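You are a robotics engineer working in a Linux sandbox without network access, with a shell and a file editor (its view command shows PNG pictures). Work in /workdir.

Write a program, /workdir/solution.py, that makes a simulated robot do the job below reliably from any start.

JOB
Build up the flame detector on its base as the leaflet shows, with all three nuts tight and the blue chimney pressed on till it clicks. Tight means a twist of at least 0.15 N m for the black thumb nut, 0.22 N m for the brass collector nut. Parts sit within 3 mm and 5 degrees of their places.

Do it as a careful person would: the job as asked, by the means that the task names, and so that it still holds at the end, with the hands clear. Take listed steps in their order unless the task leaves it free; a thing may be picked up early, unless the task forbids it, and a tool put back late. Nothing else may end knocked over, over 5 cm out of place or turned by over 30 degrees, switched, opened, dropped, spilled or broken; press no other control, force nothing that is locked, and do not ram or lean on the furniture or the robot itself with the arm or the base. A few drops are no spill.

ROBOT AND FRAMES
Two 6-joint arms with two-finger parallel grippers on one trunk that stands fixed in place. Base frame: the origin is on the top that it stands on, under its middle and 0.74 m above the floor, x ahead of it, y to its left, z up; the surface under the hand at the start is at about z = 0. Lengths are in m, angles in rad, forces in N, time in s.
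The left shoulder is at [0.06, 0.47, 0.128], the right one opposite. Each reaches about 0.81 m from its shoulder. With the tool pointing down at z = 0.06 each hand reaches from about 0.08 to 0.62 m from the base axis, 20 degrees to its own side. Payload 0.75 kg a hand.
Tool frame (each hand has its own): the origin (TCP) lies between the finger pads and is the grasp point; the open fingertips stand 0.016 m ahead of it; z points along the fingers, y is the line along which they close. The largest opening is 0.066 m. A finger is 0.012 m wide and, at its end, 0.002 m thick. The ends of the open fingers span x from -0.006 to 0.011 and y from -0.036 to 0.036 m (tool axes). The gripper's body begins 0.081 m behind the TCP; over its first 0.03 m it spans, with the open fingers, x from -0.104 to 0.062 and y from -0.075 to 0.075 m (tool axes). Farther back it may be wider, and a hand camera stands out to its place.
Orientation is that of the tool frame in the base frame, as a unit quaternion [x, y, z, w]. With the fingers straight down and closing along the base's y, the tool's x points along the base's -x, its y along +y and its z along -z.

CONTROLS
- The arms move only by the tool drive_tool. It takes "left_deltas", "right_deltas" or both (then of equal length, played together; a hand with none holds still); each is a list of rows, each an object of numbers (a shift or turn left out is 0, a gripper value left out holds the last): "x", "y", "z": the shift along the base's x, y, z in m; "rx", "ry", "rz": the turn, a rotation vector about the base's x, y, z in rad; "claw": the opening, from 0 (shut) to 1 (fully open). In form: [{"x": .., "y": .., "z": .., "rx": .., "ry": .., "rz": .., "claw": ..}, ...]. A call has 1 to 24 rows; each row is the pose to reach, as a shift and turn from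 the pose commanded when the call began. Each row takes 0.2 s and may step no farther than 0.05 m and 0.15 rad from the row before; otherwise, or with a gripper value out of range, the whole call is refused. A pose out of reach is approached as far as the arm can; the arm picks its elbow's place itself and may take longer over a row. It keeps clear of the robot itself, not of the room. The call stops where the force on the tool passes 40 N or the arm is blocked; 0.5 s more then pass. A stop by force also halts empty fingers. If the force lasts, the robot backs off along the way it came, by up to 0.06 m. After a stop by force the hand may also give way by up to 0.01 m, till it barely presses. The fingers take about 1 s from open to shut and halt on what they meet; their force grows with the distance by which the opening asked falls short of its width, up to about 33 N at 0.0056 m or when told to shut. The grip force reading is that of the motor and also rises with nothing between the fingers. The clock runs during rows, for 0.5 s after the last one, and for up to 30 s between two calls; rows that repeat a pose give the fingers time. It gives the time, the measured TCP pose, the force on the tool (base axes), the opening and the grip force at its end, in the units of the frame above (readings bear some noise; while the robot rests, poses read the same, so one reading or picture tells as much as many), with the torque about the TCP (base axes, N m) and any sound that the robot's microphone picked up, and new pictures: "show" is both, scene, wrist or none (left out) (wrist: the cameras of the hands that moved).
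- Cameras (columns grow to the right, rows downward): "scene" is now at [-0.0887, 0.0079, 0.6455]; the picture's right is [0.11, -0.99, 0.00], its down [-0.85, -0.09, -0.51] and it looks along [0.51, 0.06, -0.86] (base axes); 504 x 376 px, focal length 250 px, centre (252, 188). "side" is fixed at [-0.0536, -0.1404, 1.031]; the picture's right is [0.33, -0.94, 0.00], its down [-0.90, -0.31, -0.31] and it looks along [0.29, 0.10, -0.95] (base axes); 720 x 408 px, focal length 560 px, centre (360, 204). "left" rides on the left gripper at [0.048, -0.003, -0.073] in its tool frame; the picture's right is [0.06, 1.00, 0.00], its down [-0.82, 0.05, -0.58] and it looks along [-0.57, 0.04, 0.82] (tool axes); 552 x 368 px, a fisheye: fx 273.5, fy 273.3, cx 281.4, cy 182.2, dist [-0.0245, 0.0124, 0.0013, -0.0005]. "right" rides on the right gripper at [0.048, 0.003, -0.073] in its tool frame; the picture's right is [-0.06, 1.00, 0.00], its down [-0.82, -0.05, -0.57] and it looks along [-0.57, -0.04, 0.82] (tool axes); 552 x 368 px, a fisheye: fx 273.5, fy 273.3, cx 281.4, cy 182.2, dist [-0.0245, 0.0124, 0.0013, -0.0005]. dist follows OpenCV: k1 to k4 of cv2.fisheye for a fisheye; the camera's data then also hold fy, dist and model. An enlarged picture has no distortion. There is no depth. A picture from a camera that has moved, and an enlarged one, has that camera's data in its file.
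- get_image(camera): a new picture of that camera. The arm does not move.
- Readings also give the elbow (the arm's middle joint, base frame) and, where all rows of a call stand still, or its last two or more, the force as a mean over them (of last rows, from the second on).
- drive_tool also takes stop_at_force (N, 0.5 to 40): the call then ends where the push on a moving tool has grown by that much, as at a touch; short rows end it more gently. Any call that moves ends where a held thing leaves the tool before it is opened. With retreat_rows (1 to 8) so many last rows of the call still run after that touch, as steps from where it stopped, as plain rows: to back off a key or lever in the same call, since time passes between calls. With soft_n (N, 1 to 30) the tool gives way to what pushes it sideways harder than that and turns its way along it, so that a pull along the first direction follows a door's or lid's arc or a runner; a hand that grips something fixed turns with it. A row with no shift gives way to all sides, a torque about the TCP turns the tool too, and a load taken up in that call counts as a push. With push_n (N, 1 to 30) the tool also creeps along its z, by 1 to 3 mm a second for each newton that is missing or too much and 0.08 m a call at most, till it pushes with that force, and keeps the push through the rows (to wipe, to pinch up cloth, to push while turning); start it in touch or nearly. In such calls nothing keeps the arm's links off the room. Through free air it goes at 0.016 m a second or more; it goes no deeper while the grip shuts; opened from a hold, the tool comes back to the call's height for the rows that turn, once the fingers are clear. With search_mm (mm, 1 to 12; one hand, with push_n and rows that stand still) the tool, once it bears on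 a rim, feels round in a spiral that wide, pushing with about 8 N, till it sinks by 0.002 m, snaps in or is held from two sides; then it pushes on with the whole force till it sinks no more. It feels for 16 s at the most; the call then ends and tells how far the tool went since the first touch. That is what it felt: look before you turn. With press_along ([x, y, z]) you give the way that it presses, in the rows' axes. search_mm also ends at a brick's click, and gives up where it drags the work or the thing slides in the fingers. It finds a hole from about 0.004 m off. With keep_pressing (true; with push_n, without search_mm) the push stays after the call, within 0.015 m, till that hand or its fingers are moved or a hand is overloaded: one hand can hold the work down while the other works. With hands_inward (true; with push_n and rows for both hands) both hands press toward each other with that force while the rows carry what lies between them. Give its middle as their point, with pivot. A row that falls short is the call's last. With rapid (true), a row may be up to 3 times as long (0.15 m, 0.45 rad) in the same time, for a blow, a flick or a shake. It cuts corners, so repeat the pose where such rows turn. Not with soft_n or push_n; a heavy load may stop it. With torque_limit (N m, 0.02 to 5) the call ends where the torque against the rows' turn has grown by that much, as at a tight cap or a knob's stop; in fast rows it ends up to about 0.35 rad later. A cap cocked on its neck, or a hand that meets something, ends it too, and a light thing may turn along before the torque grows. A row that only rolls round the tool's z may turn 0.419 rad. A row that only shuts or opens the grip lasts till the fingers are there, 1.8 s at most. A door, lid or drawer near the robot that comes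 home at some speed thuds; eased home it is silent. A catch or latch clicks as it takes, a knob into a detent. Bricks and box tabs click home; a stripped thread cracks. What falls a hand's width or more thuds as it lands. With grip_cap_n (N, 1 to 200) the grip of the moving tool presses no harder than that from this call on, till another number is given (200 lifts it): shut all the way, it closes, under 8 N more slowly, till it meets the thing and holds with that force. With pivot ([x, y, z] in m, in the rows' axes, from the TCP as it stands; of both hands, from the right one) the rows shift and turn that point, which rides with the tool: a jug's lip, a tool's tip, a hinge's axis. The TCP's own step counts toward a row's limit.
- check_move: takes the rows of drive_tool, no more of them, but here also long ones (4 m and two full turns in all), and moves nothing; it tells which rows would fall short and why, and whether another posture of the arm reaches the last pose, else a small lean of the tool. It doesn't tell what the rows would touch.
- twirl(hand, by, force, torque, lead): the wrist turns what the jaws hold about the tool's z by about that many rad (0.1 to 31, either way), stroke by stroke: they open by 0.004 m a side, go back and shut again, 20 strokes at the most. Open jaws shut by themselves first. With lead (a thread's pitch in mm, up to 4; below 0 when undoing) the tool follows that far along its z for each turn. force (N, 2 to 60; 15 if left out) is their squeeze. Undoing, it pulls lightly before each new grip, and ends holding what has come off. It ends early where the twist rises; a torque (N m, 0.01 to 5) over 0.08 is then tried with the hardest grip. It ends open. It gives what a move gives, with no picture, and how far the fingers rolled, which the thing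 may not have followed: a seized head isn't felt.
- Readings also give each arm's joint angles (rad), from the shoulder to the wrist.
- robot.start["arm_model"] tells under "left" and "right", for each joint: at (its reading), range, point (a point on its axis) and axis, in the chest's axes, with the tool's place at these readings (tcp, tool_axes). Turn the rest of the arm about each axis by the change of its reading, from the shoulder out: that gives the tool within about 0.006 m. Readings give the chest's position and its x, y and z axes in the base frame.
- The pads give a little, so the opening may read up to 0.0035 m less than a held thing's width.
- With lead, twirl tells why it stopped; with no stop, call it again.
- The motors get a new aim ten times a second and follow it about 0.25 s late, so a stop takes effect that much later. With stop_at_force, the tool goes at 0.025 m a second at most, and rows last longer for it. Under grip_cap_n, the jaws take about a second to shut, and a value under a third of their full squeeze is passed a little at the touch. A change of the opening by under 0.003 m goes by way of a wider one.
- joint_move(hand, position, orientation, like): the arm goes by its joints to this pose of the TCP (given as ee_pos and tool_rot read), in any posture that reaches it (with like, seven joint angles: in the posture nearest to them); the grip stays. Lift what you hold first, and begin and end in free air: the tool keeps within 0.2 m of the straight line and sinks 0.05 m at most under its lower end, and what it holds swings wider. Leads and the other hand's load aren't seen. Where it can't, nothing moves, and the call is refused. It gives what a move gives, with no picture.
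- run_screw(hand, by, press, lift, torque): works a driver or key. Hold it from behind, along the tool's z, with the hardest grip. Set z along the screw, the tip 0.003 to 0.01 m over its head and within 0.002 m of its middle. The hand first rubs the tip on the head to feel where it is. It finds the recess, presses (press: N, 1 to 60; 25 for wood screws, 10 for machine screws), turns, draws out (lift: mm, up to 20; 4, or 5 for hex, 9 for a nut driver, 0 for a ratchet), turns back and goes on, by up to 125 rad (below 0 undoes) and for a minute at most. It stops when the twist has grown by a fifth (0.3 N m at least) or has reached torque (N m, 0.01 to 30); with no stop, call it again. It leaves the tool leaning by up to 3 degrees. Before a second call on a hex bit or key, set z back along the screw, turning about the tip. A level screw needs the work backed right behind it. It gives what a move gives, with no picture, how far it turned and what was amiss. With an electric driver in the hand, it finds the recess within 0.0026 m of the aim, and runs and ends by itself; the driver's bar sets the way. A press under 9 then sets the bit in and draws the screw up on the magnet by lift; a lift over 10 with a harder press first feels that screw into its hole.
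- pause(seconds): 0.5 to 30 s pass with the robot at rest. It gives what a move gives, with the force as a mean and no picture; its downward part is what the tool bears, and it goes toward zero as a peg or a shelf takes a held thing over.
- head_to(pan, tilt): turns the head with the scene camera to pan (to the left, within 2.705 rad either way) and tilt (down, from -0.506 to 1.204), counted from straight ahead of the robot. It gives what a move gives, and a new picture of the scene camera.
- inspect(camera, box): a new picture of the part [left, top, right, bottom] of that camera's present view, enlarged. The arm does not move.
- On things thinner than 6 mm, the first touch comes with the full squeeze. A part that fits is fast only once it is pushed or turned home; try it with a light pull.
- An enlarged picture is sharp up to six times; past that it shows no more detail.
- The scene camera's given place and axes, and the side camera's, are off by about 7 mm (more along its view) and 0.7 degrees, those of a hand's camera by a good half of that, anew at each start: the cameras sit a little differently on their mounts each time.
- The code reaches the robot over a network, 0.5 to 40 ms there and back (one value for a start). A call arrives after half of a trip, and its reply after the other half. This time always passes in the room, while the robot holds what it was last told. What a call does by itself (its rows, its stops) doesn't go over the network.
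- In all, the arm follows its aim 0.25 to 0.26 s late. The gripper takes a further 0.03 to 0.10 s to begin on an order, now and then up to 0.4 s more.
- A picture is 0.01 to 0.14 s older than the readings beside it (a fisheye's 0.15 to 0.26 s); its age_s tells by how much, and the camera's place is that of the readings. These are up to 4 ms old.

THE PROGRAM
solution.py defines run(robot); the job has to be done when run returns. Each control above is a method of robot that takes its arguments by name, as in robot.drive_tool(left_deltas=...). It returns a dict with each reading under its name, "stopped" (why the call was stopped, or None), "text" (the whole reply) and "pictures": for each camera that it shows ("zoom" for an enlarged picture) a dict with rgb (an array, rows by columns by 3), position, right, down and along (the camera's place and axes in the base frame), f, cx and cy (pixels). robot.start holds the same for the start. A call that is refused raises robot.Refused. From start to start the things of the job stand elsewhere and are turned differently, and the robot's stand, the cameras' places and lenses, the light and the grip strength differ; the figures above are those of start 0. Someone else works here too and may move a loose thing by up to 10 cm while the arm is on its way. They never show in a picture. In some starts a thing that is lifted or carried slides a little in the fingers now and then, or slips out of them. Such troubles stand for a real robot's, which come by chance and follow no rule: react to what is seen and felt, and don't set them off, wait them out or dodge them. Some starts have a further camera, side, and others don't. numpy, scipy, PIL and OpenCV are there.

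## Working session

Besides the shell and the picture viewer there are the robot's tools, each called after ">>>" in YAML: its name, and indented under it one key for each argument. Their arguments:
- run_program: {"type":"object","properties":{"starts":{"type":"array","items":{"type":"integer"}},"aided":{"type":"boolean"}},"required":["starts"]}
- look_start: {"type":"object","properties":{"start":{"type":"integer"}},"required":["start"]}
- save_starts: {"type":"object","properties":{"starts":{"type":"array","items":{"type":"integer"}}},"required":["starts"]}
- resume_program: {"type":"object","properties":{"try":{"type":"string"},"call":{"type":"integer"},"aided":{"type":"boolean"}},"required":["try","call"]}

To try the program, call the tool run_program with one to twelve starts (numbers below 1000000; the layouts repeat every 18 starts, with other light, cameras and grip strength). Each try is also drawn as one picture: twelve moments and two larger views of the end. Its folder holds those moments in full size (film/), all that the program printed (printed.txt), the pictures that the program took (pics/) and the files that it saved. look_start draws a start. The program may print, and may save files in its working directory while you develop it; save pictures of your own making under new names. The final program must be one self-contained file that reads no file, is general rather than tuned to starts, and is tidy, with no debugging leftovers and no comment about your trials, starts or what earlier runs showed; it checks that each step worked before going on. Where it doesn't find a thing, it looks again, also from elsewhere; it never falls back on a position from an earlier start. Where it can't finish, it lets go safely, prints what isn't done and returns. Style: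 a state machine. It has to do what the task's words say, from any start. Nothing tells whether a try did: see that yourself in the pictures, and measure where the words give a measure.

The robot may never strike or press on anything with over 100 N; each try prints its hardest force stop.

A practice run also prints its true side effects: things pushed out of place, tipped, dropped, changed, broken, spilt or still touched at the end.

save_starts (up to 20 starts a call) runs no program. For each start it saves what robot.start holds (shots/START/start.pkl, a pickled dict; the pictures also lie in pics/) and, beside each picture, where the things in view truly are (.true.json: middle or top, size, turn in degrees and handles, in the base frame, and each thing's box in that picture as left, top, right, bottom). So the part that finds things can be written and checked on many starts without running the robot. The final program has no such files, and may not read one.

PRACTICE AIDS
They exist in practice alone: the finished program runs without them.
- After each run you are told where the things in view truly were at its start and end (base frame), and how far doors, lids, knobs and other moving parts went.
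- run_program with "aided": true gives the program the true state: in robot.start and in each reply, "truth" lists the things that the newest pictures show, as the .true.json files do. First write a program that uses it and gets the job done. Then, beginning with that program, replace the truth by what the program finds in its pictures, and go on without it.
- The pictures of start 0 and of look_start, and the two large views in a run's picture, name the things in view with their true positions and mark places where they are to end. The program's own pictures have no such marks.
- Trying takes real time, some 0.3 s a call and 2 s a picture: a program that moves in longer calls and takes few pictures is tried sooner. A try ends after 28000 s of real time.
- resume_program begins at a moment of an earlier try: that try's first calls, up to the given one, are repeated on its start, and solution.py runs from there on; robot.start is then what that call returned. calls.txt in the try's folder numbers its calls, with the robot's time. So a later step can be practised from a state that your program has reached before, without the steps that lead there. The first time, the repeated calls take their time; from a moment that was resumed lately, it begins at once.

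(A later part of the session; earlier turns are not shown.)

```bash
cd /workdir && cat src/a_geometry.py src/b_parts.py
```

```text
"""Builds up the flame detector on its base, in the order of the leaflet.

The head's camera finds the base and the loose parts by fitting models of them to the edges in its pictures. For each
step one hand takes the part, while both hands' cameras guide it to its place and then check how it sits. Nuts are
turned down stroke by stroke until their twist is felt, and the chimney is pressed until it clicks. The state machine
is the class Job, at the end.
"""

import re
from contextlib import suppress
from copy import copy
from functools import lru_cache
from itertools import chain

import cv2
import numpy as np
from scipy.linalg import block_diag
from scipy.ndimage import median_filter
from scipy.optimize import least_squares
from scipy.spatial import ConvexHull, KDTree
from scipy.spatial.transform import Rotation

MM = 0.001
DEG = np.pi / 180
X, Y, Z = np.eye(3)


# ---------------------------------------------------------------------------
# Poses (4 x 4 matrices)
# ---------------------------------------------------------------------------

def unit(v):
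    return np.asarray(v, float) / (np.linalg.norm(v) + 1e-12)


def rot(vector):
    return Rotation.from_rotvec(np.array(vector, float)).as_matrix()


def rotvec(R):
    return Rotation.from_matrix(R).as_rotvec()


def pose(p=(0, 0, 0), R=np.eye(3)):
    T = np.eye(4)
    T[:3, :3], T[:3, 3] = R, p
    return T


def inv(T):
    return pose(-T[:3, :3].T @ T[:3, 3], T[:3, :3].T)


def apply(T, points):
    return np.asarray(points, float) @ T[:3, :3].T + T[:3, 3]


def shifted(T, shift):
    return pose(T[:3, 3] + shift, T[:3, :3])


def nudged(T, step):
    """T shifted by step[:3] and turned about its own origin by step[3:]."""
    return pose(T[:3, 3] + step[:3], rot(step[3:]) @ T[:3, :3])


def gap(T, goal):
    """The step that takes T to goal."""
    return np.r_[goal[:3, 3] - T[:3, 3], rotvec(goal[:3, :3] @ T[:3, :3].T)]


def angle(a, b):
    return np.arctan2(np.linalg.norm(np.cross(a, b)), np.dot(a, b))


def swing(a, b):
    """The shortest rotation that turns direction a into direction b."""
    axis = np.cross(unit(a), unit(b))
    if np.linalg.norm(axis) < 1e-6:
        axis = np.cross(a, [0.6, 0.8, 0.01])
    return rot(unit(axis) * angle(a, b))


def wrap(a):
    return (a + np.pi) % (2 * np.pi) - np.pi


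def heading(v):
    return np.arctan2(v[1], v[0])


def level(direction):
    return np.array([np.cos(direction), np.sin(direction), 0.0])


def about_z(a):
    return np.array([[np.cos(a), -np.sin(a), 0], [np.sin(a), np.cos(a), 0], [0, 0, 1]])


def about_y(a):
    return np.array([[np.cos(a), 0, np.sin(a)], [0, 1, 0], [-np.sin(a), 0, np.cos(a)]])


def all_round(count):
    return np.arange(count) * 2 * np.pi / count


def grid(*axes):
    return np.stack(np.meshgrid(*axes), -1).reshape(-1, len(axes)).astype(float)


def length(v):
    return float(np.linalg.norm(v))


def levelled(T, z):
    return pose([T[0, 3], T[1, 3], z], about_z(heading(T[:3, 0])))


# ---------------------------------------------------------------------------
# Solids: each gives the edges that an eye would see, what it hides and how far points are from it
# ---------------------------------------------------------------------------

def segment(a, b, spacing):
    count = max(1, int(np.linalg.norm(b - a) / spacing))
    along = (np.arange(count)[:, None] + 0.5) / count
    return a + along * (b - a), np.tile(unit(b - a), (count, 1))


def circle(centre, radius, spacing):
    count = max(8, int(2 * np.pi * radius / spacing))
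    a = (np.arange(count) + 0.5) * 2 * np.pi / count
    c, s, o = np.cos(a), np.sin(a), np.zeros(count)
    return centre + radius * np.c_[c, s, o], np.c_[-s, c, o]


def joined(pieces):
    pieces = pieces or [(np.zeros((0, 3)), np.zeros((0, 3)))]
    return np.vstack([p for p, _ in pieces]), np.vstack([d for _, d in pieces])


class Turned:
    """A solid of revolution about z. The closed outline is given as (radius, z) in mm,
    anticlockwise; a third entry marks a corner that shows no edge."""

    def __init__(self, outline):
        self.outline = np.array([corner[:2] for corner in outline], float) * MM
        self.sharp = [len(corner) == 2 and corner[0] > 0 for corner in outline]
        radius, heights = self.outline[:, 0].max(), self.outline[:, 1]
        self.corners = grid([-radius, radius], [-radius, radius], [heights.min(), heights.max()])

    def edges(self, eye, spacing):
        pieces = [circle(z * Z, r, spacing) for (r, z), sharp in zip(self.outline, self.sharp) if sharp]
        reach, towards = np.hypot(eye[0], eye[1]), heading(eye)
        for (r0, z0), (r1, z1) in zip(self.outline, np.roll(self.outline, -1, 0)):
            if z1 - z0 < 1.5 * MM or min(r0, r1) == 0:
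                continue
            radius_at_eye = r0 + (r1 - r0) * (eye[2] - z0) / (z1 - z0)
            if abs(radius_at_eye) < reach:
                for side in (-1, 1):
                    out = level(towards + side * np.arccos(radius_at_eye / reach))
                    pieces.append(segment(r0 * out + z0 * Z, r1 * out + z1 * Z, spacing))
        return joined(pieces)

    def hides(self, points, eye):
        ray = eye - points
        ray /= np.linalg.norm(ray, axis=1)[:, None]
        ray[:, 2] += 1e-9
        (r0, z0), (r1, z1) = self.outline.T, np.roll(self.outline, -1, 0).T
        px, py, pz, dx, dy, dz = [v[:, None] for v in (*points.T, *ray.T)]
        flat, near = np.abs(z1 - z0) < 1e-7, 0.35 * MM
        t = (z0[flat] - pz) / dz
        r = np.hypot(px + t * dx, py + t * dy)
        hit = ((t > near) & (r > np.minimum(r0, r1)[flat]) & (r < np.maximum(r0, r1)[flat])).any(1)
        r0, z0, r1, z1 = r0[~flat], z0[~flat], r1[~flat], z1[~flat]
        slope = (r1 - r0) / (z1 - z0)
        here = r0 + slope * (pz - z0)
        a = dx ** 2 + dy ** 2 - (slope * dz) ** 2 + 1e-12
        b = px * dx + py * dy - here * slope * dz
        disc = b ** 2 - a * (px ** 2 + py ** 2 - here ** 2)
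        for side in (-1, 1):
            t = (-b + side * np.sqrt(np.maximum(disc, 0))) / a
            z = pz + t * dz
            hit |= ((disc > 1e-12) & (t > near) & (z > np.minimum(z0, z1)) & (z < np.maximum(z0, z1))).any(1)
        return hit

    def distance(self, points):
        (r0, z0), (r1, z1) = self.outline.T, np.roll(self.outline, -1, 0).T
        rising = z1 > z0
        out = np.hypot(points[:, :1], points[:, 1:2]) - np.maximum(r0, r1)[rising]
        beyond = np.maximum(z0[rising] - points[:, 2:], points[:, 2:] - z1[rising])
        return (np.hypot(out.clip(0), beyond.clip(0)) + np.maximum(out, beyond).clip(None, 0)).min(1)


class Convex:
    """A solid bounded by planes: normals . x <= limits."""

    def crossed(self, points, rays, shrink):
        speed = rays @ self.normals.T + 1e-15
        t = (self.limits - shrink - points @ self.normals.T) / speed
        return np.where(speed < 0, t, 0).max(1).clip(0) < np.where(speed > 0, t, 1).min(1).clip(None, 1)

    def distance(self, points):
        return (points @ self.normals.T - self.limits).max(1)


class Prism(Convex):
    """A convex polygon (anticlockwise, mm) drawn out along z, with through holes (x, y, radius)."""

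    def __init__(self, corners, bottom, top, holes=(), foot_shows=True):
        self.plan = np.array(corners, float) * MM
        self.bottom, self.top, self.foot_shows = bottom * MM, top * MM, foot_shows
        self.corners = np.array([(*corner, z) for corner in self.plan for z in (self.bottom, self.top)])
        self.holes = np.array(holes, float).reshape(-1, 3) * MM
        side = np.roll(self.plan, -1, 0) - self.plan
        out = np.c_[side[:, 1], -side[:, 0], np.zeros(len(side))] / np.linalg.norm(side, axis=1)[:, None]
        self.normals = np.vstack([out, Z, -Z])
        self.limits = np.r_[(out[:, :2] * self.plan).sum(1), self.top, -self.bottom]

    def edges(self, eye, spacing):
        pieces = []
        for a, b in zip(self.plan, np.roll(self.plan, -1, 0)):
            pieces.append(segment(np.r_[a, self.top], np.r_[b, self.top], spacing))
            if self.foot_shows or eye[2] < self.bottom:
                pieces.append(segment(np.r_[a, self.bottom], np.r_[b, self.bottom], spacing))
            if self.top - self.bottom > 3 * MM:
                pieces.append(segment(np.r_[a, self.bottom], np.r_[a, self.top], spacing))
        face = self.top if eye[2] > self.top else self.bottom
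        pieces += [circle(np.array([x, y, face]), r, spacing / 2) for x, y, r in self.holes]
        return joined(pieces)

    def hides(self, points, eye):
        ray = eye - points
        hit = self.crossed(points, ray, 0.05 * MM)
        ends = [points[:, :2] + ray[:, :2] * np.maximum((z - points[:, 2:]) / (ray[:, 2:] + 1e-12), 0)
                for z in (self.bottom, self.top)]
        for x, y, r in self.holes:
            hit &= np.maximum(*[np.hypot(e[:, 0] - x, e[:, 1] - y) for e in ends]) > r + 0.02 * MM
        return hit


class Hull(Convex):
    """The convex hull of corners (mm), with the edges between the given pairs of them."""

    def __init__(self, corners, pairs=()):
        self.corners, self.pairs = np.array(corners, float) * MM, pairs
        faces = ConvexHull(self.corners).equations
        self.normals, self.limits = faces[:, :3], -faces[:, 3]

    def edges(self, eye, spacing):
        return joined([segment(self.corners[a], self.corners[b], spacing) for a, b in self.pairs])

    def hides(self, points, eye):
        return self.crossed(points, eye - points, 0.2 * MM)


def rectangle(x0, x1, y0, y1):
    return [(x0, y0), (x1, y0), (x1, y1), (x0, y1)]


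def hexagon(radius):
    return [radius * level(k * np.pi / 3)[:2] for k in range(6)]


def cylinder(radius, bottom, top):
    return Turned([(0, bottom), (radius, bottom), (radius, top), (0, top)])


class Body:
    """Solids that move together, each with its pose in the body's frame."""

    def __init__(self, *members):
        self.members = [m if isinstance(m, tuple) else (m, np.eye(4)) for m in members]
        self.corners = np.vstack([apply(T, solid.corners) for solid, T in self.members])

    def edges(self, eye, spacing):
        pieces = []
        for solid, T in self.members:
            points, directions = solid.edges(apply(inv(T), eye), spacing)
            pieces.append((apply(T, points), directions @ T[:3, :3].T))
        return joined(pieces)

    def hides(self, points, eye):
        hit = np.zeros(len(points), bool)
        for solid, T in self.members:
            back = inv(T)
            hit |= solid.hides(apply(back, points), apply(back, eye))
        return hit

    def distance(self, points):
        return np.min([solid.distance(apply(inv(T), points)) for solid, T in self.members], axis=0)


class Screen:
    """A solid that hides what lies behind it but whose own edges are not used."""

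    def __init__(self, solid):
        self.hides, self.distance, self.corners = solid.hides, solid.distance, solid.corners

    def edges(self, eye, spacing):
        return joined([])


def at(x=0.0, y=0.0, z=0.0, R=np.eye(3)):
    return pose(np.array([x, y, z]) * MM, R)


# ---------------------------------------------------------------------------
# The things of the job (mm; each stands on its origin with z up, as it is fitted)
# ---------------------------------------------------------------------------

STUDS = [(8, -48), (8, 48)]
STUD_HOLES = [(x, y, 3.75) for x, y in STUDS]
STUD = Turned([(0, 40), (3, 40), (3, 55), (2, 56), (0, 56)])
GAS_FITTING = Screen(Prism(rectangle(-43, -20, -6, 6), 16, 30))
BASE = Body(Prism(rectangle(-45, 45, -80, 80), 0, 10), Prism(rectangle(-25, 25, -60, 60), 10, 40),
            Turned([(3.3, 40, 0), (8, 40), (8, 47.6), (7.6, 48), (4.3, 48), (3.3, 47)]),
            *[(STUD, at(x, y)) for x, y in STUDS], (GAS_FITTING, at(0, 28)), (GAS_FITTING, at(0, -28)))
BASE_FEET = 4 * MM

BOARD = Prism(rectangle(-80, 80, -110, 110), 0, 10)
HOUSING_BOARD = Body(BOARD, (cylinder(8, 10, 25), at(0, -75)), Screen(Prism(rectangle(-54, -18, -12, 88), 10, 18)))
COLLECTOR_BOARD = Body(BOARD, (cylinder(11, 10, 32), at(42, 69)))
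BOARD_RIM = Body(*[Prism(rectangle(*span), 0, 10) for span in (
    (-80, -79, -110, 110), (79, 80, -110, 110), (-80, 80, -110, -109), (-80, 80, 109, 110))])
BOARD_LABEL = Prism(rectangle(-79, -61, -80, 48), 9, 10)

POLE = Body(cylinder(55, 0, 6), cylinder(44, 0, 30), (cylinder(28, 0, 560), at(R=about_y(-15 * DEG))))
FOOT_PLATE = [107 * level(a + np.pi / 8)[:2] for a in all_round(8)]
ARM_FOOT = Body(Prism(FOOT_PLATE, 0, 7), Turned([(0, 7), (80, 7), (80, 17), (60, 30), (60, 170), (0, 170)]),
                Prism(rectangle(-260, -60, -62, 62), 0, 60))


# Colours, as ranges of the logarithms of brightness (against the picture's usual), of red to green and of green to blue.
RED = (-9, 9), (0.4, 9), (-9, 9)
YELLOW = (-9, 9), (-9, 0.4), (0.35, 9)
BLUE = (-9, 9), (-9, -0.2), (-9, -0.28)
BLACK = (-9, -0.2), (-0.25, 0.35), (-0.25, 0.35)
WHITE = (0.22, 9), (-0.15, 0.15), (-0.2, 0.2)
STEEL = (-9, 9), (-0.3, 0.3), (-0.3, 0.3)


class Kind:
    """A sort of part. The fingers take it where it is width wide, at the height grip_at, with their tips one of the
    depths past that point and the point this far aside of the tool's axis. Flats are the headings of its flat sides."""

    def __init__(self, name, colour, body, width, grip_at, depths, aside=2, flats=(), keyed=False, two_ended=False):
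        self.name, self.colour, self.body = name, colour, body
        self.flats, self.keyed, self.two_ended = np.array(flats), keyed, two_ended
        self.width, self.aside, self.depths = width * MM, aside * MM, np.array(depths) * MM
        self.waist = grip_at * MM * Z
        self.points = body.edges(-np.ones(3), 4 * MM)[0]
        low, high = self.points.min(0), self.points.max(0)
        self.middle, self.radius = (low + high) / 2, length(high - low) / 2
        self.end_over_end = pose(2 * self.middle[2] * Z, np.diag([1.0, -1.0, -1.0]))

    def off_flat(self, direction):
        """The turn from this heading to the nearest flat side."""
        return min(wrap(self.flats - direction), key=abs, default=0.0)

    def upright(self, T):
        """The same pose, with the upper end of a two-ended part called its top."""
        return T @ self.end_over_end if self.two_ended and T[2, 2] < -0.3 else T

    def spins(self, T):
        """The pose turned about the part's axis in the ways that look nearly, but not quite, the same."""
        turns = (0, 180) if self.keyed else (0, -10, 10, -20, 20, 30) if len(self.flats) else (0,)
        return [T @ pose(R=about_z(turn * DEG)) for turn in turns]

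    def rocked(self, T):
        """The pose tilted about the part's middle, by a little and by more, to all sides."""
        middle = apply(T, self.middle)
        return [pose(middle, rot(level(direction) * tilt * DEG)) @ pose(-middle) @ T
                for tilt in (12, 24) for direction in all_round(8)]

    def posed(self, middle, tilt, direction, spin=0.0):
        """The pose with its middle here and its axis tilted towards the direction."""
        R = about_z(direction) @ about_y(tilt) @ about_z(spin)
        return pose(middle - R @ self.middle, R)

    def ways_to_lie(self, middle):
        """Poses in which the part may have come to rest: on an end, on its side, or leaning on an edge."""
        if self.keyed:
            return [self.posed(middle, tilt, direction) for direction in all_round(36)
                    for tilt in ((0,) if self.two_ended else (0, 105 * DEG, -105 * DEG))]
        ends = [self.posed(middle, tilt, 0) for tilt in ((0,) if self.two_ended else (0, np.pi))]
        tilts = (40, 90) if self.two_ended else (25, 55, 82, 98)
        count = 30 if self.radius > 2 * self.width else 12
        return [U for T in ends for U in self.spins(T)] + [
            self.posed(middle, tilt * DEG, direction, np.pi / 2) for tilt in tilts for direction in all_round(count)]


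JET = Kind("flame jet", STEEL, Body(
    Turned([(0, 0.8), (3, 0.8), (3, 20, 0), (0, 20)]), Prism(hexagon(5.54), 20, 31),
    Hull([(*corner, z) for z, radius in ((31, 5.54), (31.5, 5)) for corner in hexagon(radius)],
         [(6 + k, 6 + (k + 1) % 6) for k in range(6)]),
    Turned([(0, 31), (2, 31.5), (1.2, 36, 0), (1.2, 40), (0, 40)])),
    width=10, grip_at=27, depths=(5, 3), flats=all_round(6) + np.pi / 6)
GASKET = Kind("red gasket", RED, Body(
    Prism(rectangle(-23, 23, -58, 58), 0, 2, STUD_HOLES + [(0, 0, 8.75)], foot_shows=False)),
    width=46, grip_at=1, depths=(6, 1), flats=(0, np.pi), keyed=True, two_ended=True)
HOUSING = Kind("detector housing", STEEL, Body(
    Prism(rectangle(-23, 23, -58, 58), 0, 5, STUD_HOLES),
    Turned([(9.5, 5, 0), (15, 5), (15, 51), (14, 52), (11.8, 52), (11.2, 51.2), (11.2, 48), (9.5, 48)]),
    Screen(Prism(rectangle(-32, -12, -5, 5), 17, 30))),
    width=30, grip_at=42, depths=(8, 5), keyed=True)
THUMB_NUT = Kind("black thumb nut", BLACK, Body(
    Turned([(3, 0), (7, 0), (7, 4, 0), (10.9, 4), (10.9, 13.5, 0), (10.43, 14), (4.3, 14), (3.05, 14)])),
    width=21.6, grip_at=9.5, depths=(4,), aside=0)
INSULATOR = Kind("white insulator", WHITE, Body(
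    Turned([(7.1, 0), (10.4, 0), (10.8, 0.4), (10.8, 11.6), (10.4, 12), (7.1, 12), (6.3, 11.2), (6.3, 0.8)])),
    width=21.6, grip_at=8.5, depths=(3,), two_ended=True)
TUBE = Kind("collector tube", STEEL, Body(
    Turned([(4.8, 0, 0), (6, 0.6), (6, 37.5, 0), (10.5, 37.5), (10.5, 39.5), (6, 39.5), (6, 64.2), (5.4, 65),
            (4.8, 65)])),
    width=12, grip_at=52, depths=(8, 4))
BRASS_NUT = Kind("brass collector nut", YELLOW, Body(
    Turned([(15.4, 0), (18, 0), (18, 14.5, 0), (18.9, 14.6), (18.9, 33.5, 0), (18, 34), (7.2, 34), (7.2, 30),
            (15.4, 30, 0)])),
    width=38, grip_at=25, depths=(7,), aside=0)
CHIMNEY = Kind("blue chimney", BLUE, Body(
    Turned([(6.3, 0), (12, 0), (12, 4), (10, 6), (10, 27.5), (9.5, 28), (6.3, 28)])),
    width=20, grip_at=17, depths=(7, 4))


class Step:
    """A step of the leaflet. Heights over the base: of the part's seat, of where it may be let go, of where it meets
    its mate (the part of an earlier step, or the base) and of where it is clear of all that stands beneath it.
    A twist or a click makes it fast."""

    def __init__(self, kind, seat, let_go, entry, clear=0, mate=None, place=(0, 0), twist=0.0, clicks=False):
        self.kind, self.mate, self.twist, self.clicks = kind, mate, twist, clicks
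        self.seat, self.let_go, self.entry, self.clear = at(*place, seat), let_go * MM, entry * MM, max(clear, entry) * MM

    def raised(self, z):
        return pose([*self.seat[:2, 3], z])


STEPS = [Step(JET, 28, 29, 48),
         Step(GASKET, 40, 49, 56, clear=68),
         Step(HOUSING, 42, 42, 56, clear=68),
         Step(THUMB_NUT, 47.5, 54, 56, place=STUDS[0], twist=0.15),
         Step(THUMB_NUT, 47.5, 54, 56, place=STUDS[1], twist=0.15),
         Step(INSULATOR, 90, 91, 94, mate=2),
         Step(TUBE, 64.5, 65, 102, mate=5),
         Step(INSULATOR, 104, 105, 129.5, mate=6),
         Step(BRASS_NUT, 86, 90, 99.5, clear=129.5, mate=2, twist=0.22),
         Step(CHIMNEY, 120, 121, 129.5, mate=6, clicks=True)]


class Thing:
    """A part and where it is; one that is caught on the assembly need not lie on anything."""

    def __init__(self, kind, T, caught=False):
        self.kind, self.T, self.caught = kind, T, caught

    @property
    def middle(self):
        return apply(self.T, self.kind.middle)

    @property
    def points(self):
        return apply(self.T, self.kind.points)
```

```bash
cd /workdir && cat src/d_arm.py
```

```text
# ---------------------------------------------------------------------------
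# An arm with its gripper and hand camera
# ---------------------------------------------------------------------------

FULL_OPENING = 66 * MM
FINGERTIP = 16 * MM
DOWN = np.diag([-1.0, 1.0, -1.0])
ROW_NAMES = ("x", "y", "z", "rx", "ry", "rz")
JOINT_RANGES = np.array([(-2.9, 2.9), (-1.5, 1.35), (0.4, 2.75), (-1.7, 1.7), (0.25, 2.1), (-2.9, 2.9)])
JOINT_PLAY = np.array([0.022, 0.045, 0.025, 0.025, 0.025, 0.03])
SHOULDER_PLAY = np.array([0, 0.028, 0, 0, 0, 0])
SLACK = 15 * MM
STRIDE = 30 * MM
ROLL_STIFFNESS = 6.8

# Sections of a finger in the tool frame (mm): z, least and greatest x, inner and outer y from the pad.
FINGER = np.array([(16, -1.6, 8.4, 0, 1.6), (-10, -10.8, 13.5, 2.5, 13.3), (-50, -25, 22, 6, 32), (-81, -25, 22, 6, 32)])


def fingers(opening):
    """Both fingers in the tool frame: their ends with edges, the rest as a screen."""
    solids = []
    for side in (-1, 1):
        end, middle, root = [[(x, side * (y + opening / 2 / MM), z) for y in (y0, y1) for x in (x1, x0)]
                             for z, x0, x1, y0, y1 in FINGER[:3]]
        solids += [Hull(end + middle, [(0, 1), (0, 2), (1, 5), (2, 6)]), Hull(middle + root)]
    return Body(*solids)


@lru_cache(None)
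def hand_points(opening):
    """Points on the gripper's outside, in the tool frame."""
    points = [grid(np.linspace(-104, 62, 12), np.linspace(-75, 75, 11), [-81]),
              grid(np.linspace(-104, 62, 7), np.linspace(-75, 75, 7), [-115]),
              grid([35, 48, 62], [-20, 0, 20], [-68]), grid([-45, 0, 45], [-45, 0, 45], [-150, -200])]
    for z in (16, 13, 10, 6, 2, -3, -10, -18, -28, -39, -52, -66):
        x0, x1, y0, y1 = [np.interp(-z, -FINGER[:, 0], FINGER[:, k]) for k in range(1, 5)]
        across = np.linspace(y0, y1, 3) + opening / 2 / MM
        points.append(grid(np.linspace(x0, x1, 5), np.r_[across, -across], [z]))
    return np.vstack(points) * MM


class Setback(Exception):
    """A step cannot go on as it was begun."""


class Arm:
    """Poses are those of the true tool: the joint readings corrected by the estimated offsets."""

    def __init__(self, robot, side):
        self.robot, self.side = robot, side
        model = robot.start["arm_model"][side]
        shoulder, elbow, wrist, tcp = np.array([model["point"][k] for k in (1, 3, 5)] + [model["tcp"]])
        self.shoulder = shoulder + robot.start["chest position"]
        self.lengths = np.linalg.norm([elbow - shoulder, wrist - elbow, tcp - wrist], axis=1)
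        self.offsets, self.clicked = np.zeros(6), False
        self.note(robot.start)
        self.command = self.forward(self.q)
        self.lens = robot.start["pictures"][side]
        self.mount = inv(self.tool) @ camera_pose(self.lens)

    def forward(self, q):
        upper, fore = about_z(q[0]) @ about_y(q[1]), about_z(q[0]) @ about_y(q[1] + q[2])
        R = fore @ about_z(q[3]) @ about_y(q[4]) @ about_z(q[5])
        return pose(self.shoulder + np.array([upper[:, 2], fore[:, 2], R[:, 2]]).T @ self.lengths, R)

    def joints(self, T):
        upper, fore, hand = self.lengths
        w = T[:3, 3] - hand * T[:3, 2] - self.shoulder
        bend = np.arccos(np.clip((w @ w - upper ** 2 - fore ** 2) / (2 * upper * fore), -1, 1))
        lean = np.arctan2(np.hypot(w[0], w[1]), w[2]) - np.arctan2(fore * np.sin(bend), upper + fore * np.cos(bend))
        R = (about_z(heading(w)) @ about_y(lean + bend)).T @ T[:3, :3]
        return np.array([heading(w), lean, bend, heading(R[:, 2]), np.arctan2(np.hypot(R[0, 2], R[1, 2]), R[2, 2]),
                         np.arctan2(R[2, 1], -R[2, 0])])

    def leeway(self, q):
        """How far (rad) this posture keeps the joints from the ends of their useful ranges."""
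        return min((q - self.offsets - JOINT_RANGES[:, 0]).min(), (JOINT_RANGES[:, 1] - q + self.offsets).min())

    def outward(self, point):
        return heading(point - self.shoulder)

    def note(self, reply):
        def reading(name):
            return reply[f"{self.side}_{name}"]
        self.q = self.joints(pose(reading("ee_pos"), Rotation.from_quat(reading("tool_rot")).as_matrix()))
        self.opening, self.squeeze = reading("grip_width"), reading("grip_force")
        self.joint_angles = reading("joint angles")
        self.force, self.torque = np.array(reading("contact_force")), np.array(reading("ft_torque"))

    @property
    def tool(self):
        return self.forward(self.q + self.offsets)

    def deltas(self, steps, openings=None):
        """The rows of a call: steps from the present pose, with one opening for all or one for each."""
        rows = [dict(zip(ROW_NAMES, map(float, step))) for step in steps]
        if openings is not None:
            claws = np.broadcast_to(np.clip(np.array(openings) / FULL_OPENING, 0, 1), len(rows))
            rows = [dict(row, claw=float(claw)) for row, claw in zip(rows, claws)]
        return {f"{self.side}_deltas": rows}

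    def drive(self, steps, openings=None, **options):
        reply = self.robot.drive_tool(**self.deltas(steps, openings), **options)
        self.note(reply)
        self.command = nudged(self.command, steps[-1])
        if reply["stopped"] or length(gap(self.command, self.forward(self.q))[3:]) > 6 * DEG:
            self.command = self.forward(self.q)
        self.clicked |= "snap" in reply["text"] or "click" in reply["text"]
        if reply["stopped"] and "left the tool" in reply["stopped"]:
            raise Setback("the part slipped out of the fingers")
        return reply

    def line(self, start, goal, pace=STRIDE):
        """Postures along a straight line, with the wrist turning the way its joints allow."""
        q0, q1, shift = self.joints(start), self.joints(goal), (goal - start)[:3, 3]
        count = int(length(shift) / pace) + 1
        while True:
            poses = [pose(start[:3, 3] + share * shift, self.forward(q0 + share * (q1 - q0))[:3, :3])
                     for share in np.linspace(0, 1, count + 1)]
            if max(length(gap(a, b)[3:]) for a, b in zip(poses, poses[1:])) < 0.12:
                return [self.joints(T) for T in poses[1:]]
            count += 1 + count // 5

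    def through(self, poses):
        """Postures from here through these poses, with a short rest at each."""
        postures = []
        for start, goal in zip([self.tool, *poses], poses):
            postures += self.line(start, goal) + [self.joints(goal)]
        return postures

    def steps(self, postures):
        return [gap(self.forward(self.q), self.forward(q - self.offsets)) for q in postures]

    def may_pass(self, poses):
        """Whether the robot, which keeps clear of its own body, would let the hand go through these poses."""
        postures = self.through(poses)
        postures = [postures[k] for k in np.linspace(0, len(postures) - 1, 24).astype(int)]
        return "robot's body" not in self.robot.check_move(**self.deltas(self.steps(postures)))["text"]

    def play(self, postures, opening=None):
        """Moves through free air along these postures, in as many calls as it takes. A call ends at a posture that is
        out of reach; a few such are left out."""
        misses = 0
        while postures and misses < 4:
            count = len(postures) % 22 or 22
            batch = self.line(self.tool, self.forward(postures[0]), 45 * MM) + postures[1:count]
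            reply = self.drive(self.steps(batch[:24]), opening)
            if reply["stopped"]:
                raise Setback(f"the {self.side} arm was stopped on its way")
            short = re.search(r"out of reach\D*(\d+)", reply["text"])
            postures = batch[int(short[1]) + 1 if short else 24:] + postures[count:]
            misses += bool(short)

    def run_up(self, goal):
        """The joint offsets from which every joint meets the goal as it will go on moving on the way down."""
        onward = self.joints(shifted(goal, -2 * MM * Z)) - self.joints(goal)
        moves = np.abs(onward) > 2e-4
        return -np.where(moves, np.sign(onward), 0.8) * np.maximum(np.abs(onward) * 8, JOINT_PLAY)

    def approach(self, goal, via=(), straight=0.0, opening=None):
        """Comes down to the goal, the last stretch straight, with the friction and play of all joints taken up."""
        above = shifted(goal, straight * Z)
        q, back = self.joints(above), self.run_up(above)
        if straight and not via:
            via = [shifted(self.tool, (straight + SLACK) * Z)]
        postures = self.through([*via, self.forward(q + back)]) + [q + share * back for share in (0.7, 0.4, 0.15)]
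        self.play(postures + self.line(above, goal, 8 * MM) + [self.joints(goal)] * 2, opening)

    def settle(self, goal, within, tries, straight=0.0, point=np.zeros(3)):
        """Repeats the approach until this point of the tool rests at its goal; each try allows a little more.
        A small miss is partly chance, so only a part of it is made up for."""
        for attempt in range(tries):
            step = gap(self.tool, goal)
            self.approach(nudged(self.tool, step * (0.6 if length(step[:3]) < 2.5 * MM else 1)), straight=straight)
            miss = apply(goal, point) - apply(self.tool, point)
            if length(miss[:2]) < within * (1 + 0.15 * attempt) and abs(miss[2]) < 2.5 * MM \
                    and length(gap(self.tool, goal)[3:]) < 1.2 * DEG:
                return
        if length(miss[:2]) > 3 * MM or abs(miss[2]) > 6 * MM:
            raise Setback(f"the {self.side} hand does not get to its place")

    def push(self, shift, force):
        """Moves straight on by this shift, or until the hand meets this force."""
        count = int(np.clip(length(shift) / MM, 2, 22))
        steps = [np.r_[shift * min(k, count) / count, 0, 0, 0] for k in range(1, count + 2)]
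        return self.drive(steps, stop_at_force=force)

    def rise(self, height, way=Z):
        """Lifts the hand straight. The shoulder takes up its play first, or the other joints would swing the hand."""
        origin = self.forward(self.q)
        shares = np.linspace(0, 1, min(int(height / (8 * MM)) + 2, 22))
        postures = [self.joints(shifted(origin, way * height * share)) - SHOULDER_PLAY for share in (*shares, 1)]
        self.drive([gap(origin, self.forward(q)) for q in postures])

    def pin_command(self):
        """Commands the pose that is read. A stop leaves the command unknown, and a roll must be about its very axis."""
        T = self.forward(self.q)
        with suppress(self.robot.Refused):
            self.note(self.robot.joint_move(hand=self.side, position=T[:3, 3].tolist(), like=list(self.joint_angles),
                                            orientation=Rotation.from_matrix(T[:3, :3]).as_quat().tolist()))
            self.command = T

    def roll(self, strokes, force=200, sink=0.0):
        """Rolls the wrist alone. For each (opening, angle from here) the fingers are set, then the hand rolls there.
        Gives the twist against a forward roll at the end, from the motors' torque and from the wrist's lag."""
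        axis, here, steps, openings = self.command[:3, 2], 0.0, [], []
        for opening, turn in strokes:
            turns = np.linspace(here, turn, int(np.ceil(abs(turn - here) / 0.41)) + 1)
            steps += [np.r_[axis * sink * (len(steps) + k > 0), axis * a] for k, a in enumerate(turns)]
            openings += [opening] * len(turns)
            here = turn
        if self.drive(steps + steps[-1:] * 2, openings + openings[-1:] * 2, grip_cap_n=force)["stopped"]:
            raise Setback("the hand was stopped while it turned")
        return 0.35 * -self.torque @ axis + 0.65 * ROLL_STIFFNESS * (self.joints(self.command) - self.q)[5]

    def grip(self, opening, force=200):
        self.drive(np.zeros((2, 6)), opening, grip_cap_n=force)

    def look(self, points, margin):
        """An enlarged picture of the hand camera round these points."""
        camera = self.tool @ self.mount
        local = apply(inv(camera), points)
        off_axis = np.arctan2(np.hypot(local[:, 0], local[:, 1]), local[:, 2])
        bent = off_axis * np.polyval([*self.lens["dist"][::-1], 1], off_axis ** 2)
        pixels = self.lens["f"] * (bent / np.hypot(local[:, 0], local[:, 1]))[:, None] * local[:, :2]
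        pixels += self.lens["cx"], self.lens["cy"]
        margin *= self.lens["f"] / np.linalg.norm(local, axis=1).mean()
        size = np.array(self.lens["rgb"].shape[1::-1])
        low, high = np.clip(pixels.min(0) - margin, 0, size), np.clip(pixels.max(0) + margin, 0, size)
        half = np.clip((high - low) / 2, 35, 180)
        centre = np.clip((low + high) / 2, half, size - half)
        reply = self.robot.inspect(camera=self.side, box=[int(v) for v in (*(centre - half), *(centre + half))])
        return View(reply["pictures"]["zoom"], camera)

    def hand(self, opening=None):
        return fingers(self.opening if opening is None else opening), self.tool

    def find_fingers(self):
        """Corrects the camera's place on the hand by where it sees the fingertips."""
        body, T = self.hand()
        view = self.look(apply(T, grid([-0.02, 0.015], [-0.6 * self.opening, 0.6 * self.opening], [0.01])), 8 * MM)
        found = locate(view, body, nearer_and_farther(view, T, (0.9, 0.95, 1, 1.05, 1.1)), 14 * MM,
                       Belief(6 * MM, 0.1 * DEG), peaks=1)
        if found.support > 0.6:
            self.mount = inv(found.T) @ view.T
        return found.support > 0.6
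```

```bash
cd /workdir && sed -n 1,330p src/g_job.py
```

```text
# ---------------------------------------------------------------------------
# The job as a state machine: each state is a method that gives the next one
# ---------------------------------------------------------------------------

SETBACKS_A_STEP = 14
TRIES_A_GRASP = 4
BASE_CORNERS = grid([-0.04, 0.04], [-0.07, 0.07], [0.03])
SEARCH_PLACES = np.vstack([grid([0.13, 0.33], [-0.11, 0.11, -0.31, 0.31], [0]), grid([0.02], [-0.2, 0.2], [0])])
ABOUT_THERE = Belief(4 * MM, 1.5 * DEG)
GUIDING_FORCE = 8
CLICK_FORCE = 30
PAD_FRICTION = 0.55
SLIPPING_TWIST = 0.27
PITCH = 1 * MM


class Job:
    def __init__(self, robot):
        self.robot = robot
        self.arms = [Arm(robot, side) for side in ("left", "right")]
        self.arm, self.other = self.arms
        self.world = World(self.arms)
        self.planner = Planner(self.world, self.arms)
        self.scene = Scene(robot, self.world)
        self.link = np.zeros(3)     # the shift from the watching arm's frame to the working arm's
        self.base = None            # the base as the working arm last saw it
        self.thing = None           # the part in work
        self.held = None            # its pose in the tool, while it is held
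        self.tries = 0              # how often it has been brought over its place with this grasp
        self.fast = False           # whether it has been tightened or has clicked
        self.calibrated, self.base_from_head = False, None
        self.setbacks = [0] * (len(STEPS) + 1)

    @property
    def step(self):
        return STEPS[len(self.world.fitted)]

    def run(self):
        state = self.survey
        while state is not None:
            try:
                state = state()
            except (Setback, self.robot.Refused, ValueError) as trouble:
                print(f"Step {min(len(self.world.fitted) + 1, len(STEPS))}: {trouble}.")
                if state in (self.give_up, self.finish):
                    return
                state = self.again(self.recover)

    def again(self, state):
        """Counts a setback. Gives the state that is to make up for it, unless there have been too many."""
        self.setbacks[len(self.world.fitted)] += 1
        return state if self.setbacks[len(self.world.fitted)] <= SETBACKS_A_STEP else self.give_up

    # ----- States

    def survey(self):
        """The head's camera looks over the table; if it does not find the base, the hands' cameras look for it."""
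        world, scene = self.world, self.scene
        self.park()
        scene.photograph()
        base = self.base_from_head = scene.find_base(scene.view)
        for arm in self.arms:
            if base is None:
                self.go(arm, pose([0.22, 0.2 * arm.shoulder[1], 0.24], DOWN))
                base = scene.find_base(arm.look(grid([0.08, 0.38], [-0.15, 0.15], [0]), 0), [arm.hand()])
                self.park()
        if base is None:
            raise Setback("the base is not to be seen")
        if not self.calibrated or length(gap(base, world.base)[:3]) > 8 * MM or abs(gap(base, world.base)[5]) > 4 * DEG:
            world.base = base
        scene.study(PLAIN_FIRST if self.calibrated else ())
        return self.calibrate if not self.calibrated else self.choose if self.held is None else self.carry

    def calibrate(self):
        """Each hand camera sees the base from several sides, which gives the offsets of the joints."""
        sightings, rough = [], self.world.base
        for arm in self.arms:
            found_fingers = False
            for turn, lean, distance in ((0, 0.4, 0.11), (0.9, 0.1, 0.08), (0, 0, 0.08), (-0.9, 0.1, 0.08)):
                self.go_and_look([arm], apply(self.world.base, 0.04 * Z), distance, turn, lean, 45 * MM)
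                found_fingers = found_fingers or arm.find_fingers()
                view, T = arm.look(apply(self.world.base, BASE_CORNERS), 0.012), self.world.base
                guesses = [U @ pose(R=about_z(a)) for U in nearer_and_farther(view, T) for a in (-0.06, 0, 0.06)]
                found = locate(view, BASE, guesses, 0.035, Belief(0.02, 0.1), [arm.hand()], keep=4)
                if found.support > 0.45:
                    sightings.append((arm, arm.q, inv(found.T) @ arm.tool))
                    self.solve_offsets(sightings, rough)
            if sum(seen[0] is arm for seen in sightings) < 2:
                raise Setback(f"the {arm.side} hand's camera does not find the base")
        self.scene.correct(np.eye(4) if self.base_from_head is None else self.world.base @ inv(self.base_from_head))
        self.scene.study(PLAIN_FIRST)
        self.calibrated = True
        return self.choose

    def choose(self):
        """Chooses a part for the step and has a hand camera find just how it lies."""
        plans = [(*self.planner.plan(self.step, thing), thing)
                 for thing in self.world.loose if thing.kind is self.step.kind]
        if not plans:
            return self.search
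        _, grasp, self.thing = min(plans, key=lambda plan: plan[0])
        distance = 0.04 + min(self.thing.kind.radius, 0.035)
        for turn in (0.0, 1.2):
            self.go_and_look([grasp.arm] if grasp else self.arms, self.thing.middle, distance, turn)
            if self.examine(rough=True):
                return self.pick
        raise self.doubt()

    def search(self):
        """The hands' cameras look for the step's part: in its place, all over the table, and caught on the assembly."""
        kind, world = self.step.kind, self.world
        self.go_and_look(self.arms, apply(world.base @ self.step.seat, kind.middle), 0.07, 0.0, watched=True)
        if self.observe_placed() is not None:
            return self.check
        middle = apply(world.base, 0.05 * Z)
        looks = [(place, self.arms, False) for place in SEARCH_PLACES] + [(middle, [arm], True) for arm in self.arms]
        for point, arms, caught in looks:
            if self.planner.viewpoint(arms, point, 0.1)[1] is not None:
                self.go_and_look(arms, point, 0.1, 0.0)
                view, hand = self.arm.look(point + grid([-0.11, 0.11], [-0.11, 0.11], [0]), 0), self.arm.hand()
                if caught:
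                    view = view.placed(world.base @ inv(self.find_assembly(view, [hand], [world.base], [0]).T) @ view.T)
                self.scene.find_parts(view, [kind], [hand], caught)
            if any(thing.kind is kind for thing in world.loose):
                return self.choose
        print(f"No {kind.name} is to be seen.")
        self.scene.doubted = []
        return self.again(self.survey)

    def pick(self):
        thing, kind = self.thing, self.thing.kind
        grasp = self.reach_for(thing)
        arm, goal = grasp.arm, grasp.tool(thing.T)
        self.planner.failures.append((arm, goal, 3))
        arm.settle(grasp.tool(thing.T, grasp.rise), 0.9 * MM, 4)
        to_ground = apply(goal, FINGERTIP * Z)[2] - self.world.ground(apply(goal, [0, grasp.opening / 2, 0]))
        for _ in range(2):
            to_go = gap(arm.tool, goal)[:3] @ -grasp.up
            if to_go > 2 * MM:
                arm.push(-grasp.up * (to_go + (4 * MM if to_ground < 2 * MM else 0)), 7)
        if gap(arm.tool, goal)[:3] @ -grasp.up > 4 * MM:
            raise Setback(f"the fingers met something on their way to the {kind.name}")
        held = squeezed(kind, inv(arm.tool) @ thing.T)
        arm.grip(0)
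        if not self.holding():
            raise Setback(f"the fingers missed the {kind.name}")
        self.held, self.tries, self.fast = held, 0, False
        self.scene.doubted, self.planner.failures = [], []
        self.world.loose.remove(thing)
        self.lift()
        return self.carry

    def carry(self):
        """Sees how the part sits in the fingers."""
        arm, kind = self.arm, self.thing.kind
        T = arm.tool @ self.held
        found = self.find_held(arm.look(apply(T, kind.points), 7 * MM), T)
        if found.support > SEEN:
            self.held = inv(arm.tool) @ found.T
        return self.hover

    def hover(self):
        """Brings the part over its place, if it can be fitted as it is held."""
        arm, step, held = self.arm, self.step, self.held
        seating = self.planner.seating(arm, step, held)[1]
        self.tries += 1
        if seating is None or self.tries > TRIES_A_GRASP:
            return self.set_down
        self.employ(arm, seating[:3, 3], watched=True)
        self.base = self.world.base
        self.go(arm, fitting(step.kind, self.target(step.clear + 14 * MM), held, seating))
        self.observe_held()
        return self.insert if angle(held[:3, 2], self.held[:3, 2]) < 5 * DEG else self.hover

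    def insert(self):
        """Lines the part up with its mate, lowers it and lets it go if it has entered."""
        arm, step, kind = self.arm, self.step, self.step.kind

        def line_up(within, tries):
            goal = fitting(kind, self.target(step.entry + 3.5 * MM), self.held, arm.tool)
            arm.settle(goal, within, tries, step.clear - step.entry, self.held[:3, 3])
        line_up(1.5 * MM, 4)
        held = self.held
        self.observe_held()
        if angle(held[:3, 2], self.held[:3, 2]) > 5 * DEG:
            self.lift()
            return self.hover
        line_up(0.55 * MM, 8)
        arm.clicked = False
        for _ in range(3):
            before = self.seated(arm.tool @ self.held)[2, 3]
            stopped = arm.push(-self.base[:3, 2] * (before - step.let_go + 1.5 * MM), GUIDING_FORCE)["stopped"]
            after = self.seated(arm.tool @ self.held)[2, 3]
            if not stopped or after < step.let_go + 1.5 * MM or before - after < 1.5 * MM:
                break
        self.observe_held()
        T = self.seated(arm.tool @ self.held)
        depth, aside = step.entry - T[2, 3], self.aside(T)
        if not (depth > 2.5 * MM and aside < 2.2 * MM or depth > 0 and aside < 1.1 * MM):
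            self.lift()
            return self.hover
        if step.clicks:
            return self.press
        self.let_go(arm.tool @ self.held)
        return self.check

    def set_down(self):
        """Puts the held part on a free place of the table, to take it up afresh."""
        arm, thing = self.arm, self.thing
        goal = self.planner.resting(arm, self.step, thing, self.held, self.planner.spots(thing), {})[1]
        self.lay(self.planner.parting(arm, thing, self.held) if goal is None else goal)
        return self.again(self.choose)

    def check(self):
        """Sees how the part sits on the assembly."""
        step, kind, world = self.step, self.step.kind, self.world
        place, found = apply(world.base @ step.seat, kind.middle), None
        self.employ(self.arm, place, watched=True)
        if length((self.arm.tool[:3, 3] - place)[:2]) < 0.04:
            found = self.observe_placed()
        if found is None:
            self.go_and_look([self.arm], place, 0.07, 0.8, watched=True)
            found = self.observe_placed()
        if found is None:
            print(f"The {kind.name} is not in its place.")
            self.fast = False
            return self.again(self.survey)
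        T, to_fasten = self.seated(found), step.twist or step.clicks
        high, tilt, centred = T[2, 3] - step.seat[2, 3], angle(T[:3, 2], Z), self.aside(T) < 2.5 * MM
        if centred and high < 1.8 * MM and tilt < 3.8 * DEG and (self.fast or not to_fasten):
            world.fitted.append(Thing(kind, self.in_place(T)))
            print(f"Step {len(world.fitted)} is done: the {kind.name} is in its place.")
            self.fast = False
            return self.choose if len(world.fitted) < len(STEPS) else self.finish
        self.thing, self.fast = Thing(kind, found, caught=True), False
        if to_fasten and centred and tilt < 10 * DEG and T[2, 3] < step.entry:
            return self.again(self.screw if step.twist else self.press)
        print(f"The {kind.name} does not sit right.")
        world.loose.append(self.thing)
        return self.again(self.pick)

    def screw(self):
        """Turns a nut down stroke by stroke with a gentle grip, and tightens it once it bears: the twist then rises,
        or the fingers begin to roll off the nut."""
        step, kind = self.step, self.step.kind
        lowest, height, span = self.straddle()
        arm, wide, soft = self.arm, kind.width + 7 * MM, SLIPPING_TWIST / (PAD_FRICTION * kind.width)
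        pieces, lead, rolled = int(np.ceil(span / 1.25)), PITCH * span / (2 * np.pi), span
        idle = np.mean([arm.roll([(wide, span / 2)]) for _ in range(2)])
        for _ in range(int((step.let_go - step.seat[2, 3] + 3 * PITCH) / lead)):
            height = max(lowest[2], height - lead)
            above = arm.tool[2, 3] - height
            sink = 0.4 * np.clip(above - np.clip(above, -1.5 * MM, 1.5 * MM), -3 * MM, 3 * MM)
            strokes, rolled = [(wide, -rolled), (0, span / pieces - rolled)], 0.0
            for _ in range(pieces):
                twist = arm.roll(strokes, soft, sink) - idle
                strokes, sink, rolled = [(0, span / pieces)], 0.0, rolled + span / pieces
                if twist > 0.5 * step.twist or self.off_centre(lowest) > 5 * MM or not self.holding():
                    arm.roll([(wide, -rolled), (0, -rolled)])
                    rolled = self.tighten(min(span, 1.2), idle, lowest)
                    break
            if self.fast:
                break
        self.let_go(self.thing.T)
        return self.check

    def press(self):
        """Presses the part down until it clicks, or with twice the force that a click takes."""
        if self.held is None:
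            self.straddle()
            self.arm.grip(0)
            self.arm.clicked = False
        else:
            self.thing.T = self.arm.tool @ self.held
        arm = self.arm
        for _ in range(8):
            if arm.clicked or arm.force[2] > CLICK_FORCE:
                break
            arm.push(-5 * MM * Z, CLICK_FORCE)
        self.fast = arm.clicked or arm.force[2] > CLICK_FORCE
        arm.drive([np.r_[0.3 * MM * max(0.0, arm.force[2]) * Z, 0, 0, 0]] * 2)
        self.let_go(self.thing.T)
        return self.check

    def recover(self):
        """Gets the hand clear. Now and then it also makes sure that the part before is still in its place."""
        arm, world = self.arm, self.world
        if self.held is not None and self.holding():
            self.lift()
            return self.survey
        self.held = None
        arm.grip(arm.opening + 8 * MM)
        arm.rise(0.04)
        if world.fitted and self.setbacks[len(world.fitted)] % 5 == 0:
            world.fitted.pop()
            self.fast = True
            return self.check
        near_seat = self.calibrated and length((world.base @ self.step.seat - arm.tool)[:2, 3]) < 0.03
        return self.check if near_seat else self.survey

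    def finish(self):
        self.park()
        print("The flame detector is built up.")

    def give_up(self):
        print("Not done:", ", ".join(step.kind.name for step in STEPS[len(self.world.fitted):]))
        if self.held is not None and self.holding():
            self.lift()
            self.lay(self.planner.parting(self.arm, self.thing, self.held))
        else:
            self.held = None
            self.arm.grip(self.arm.opening + 8 * MM)
            self.arm.rise(0.05)
        self.park()

    # ----- Moving

    def go(self, arm, goal, opening=None):
        """Takes a hand over to the goal; a hand that holds a part keeps its grip."""
        laden = arm is self.arm and self.held is not None
        load = apply(self.held, self.thing.kind.points) if laden else np.zeros((0, 3))
        near = length(gap(arm.tool, goal)[:2]) < 0.015 and length(gap(arm.tool, goal)[3:]) < 0.2
        via = () if near else self.planner.route(arm, goal, opening or arm.opening, load)
        arm.approach(goal, via, opening=None if laden else opening)

    def go_and_look(self, arms, point, distance, turn, lean=0.0, opening=FULL_OPENING, watched=False):
        found = self.planner.viewpoint(arms, point, distance, turn, lean)[1]
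        if found is None:
```

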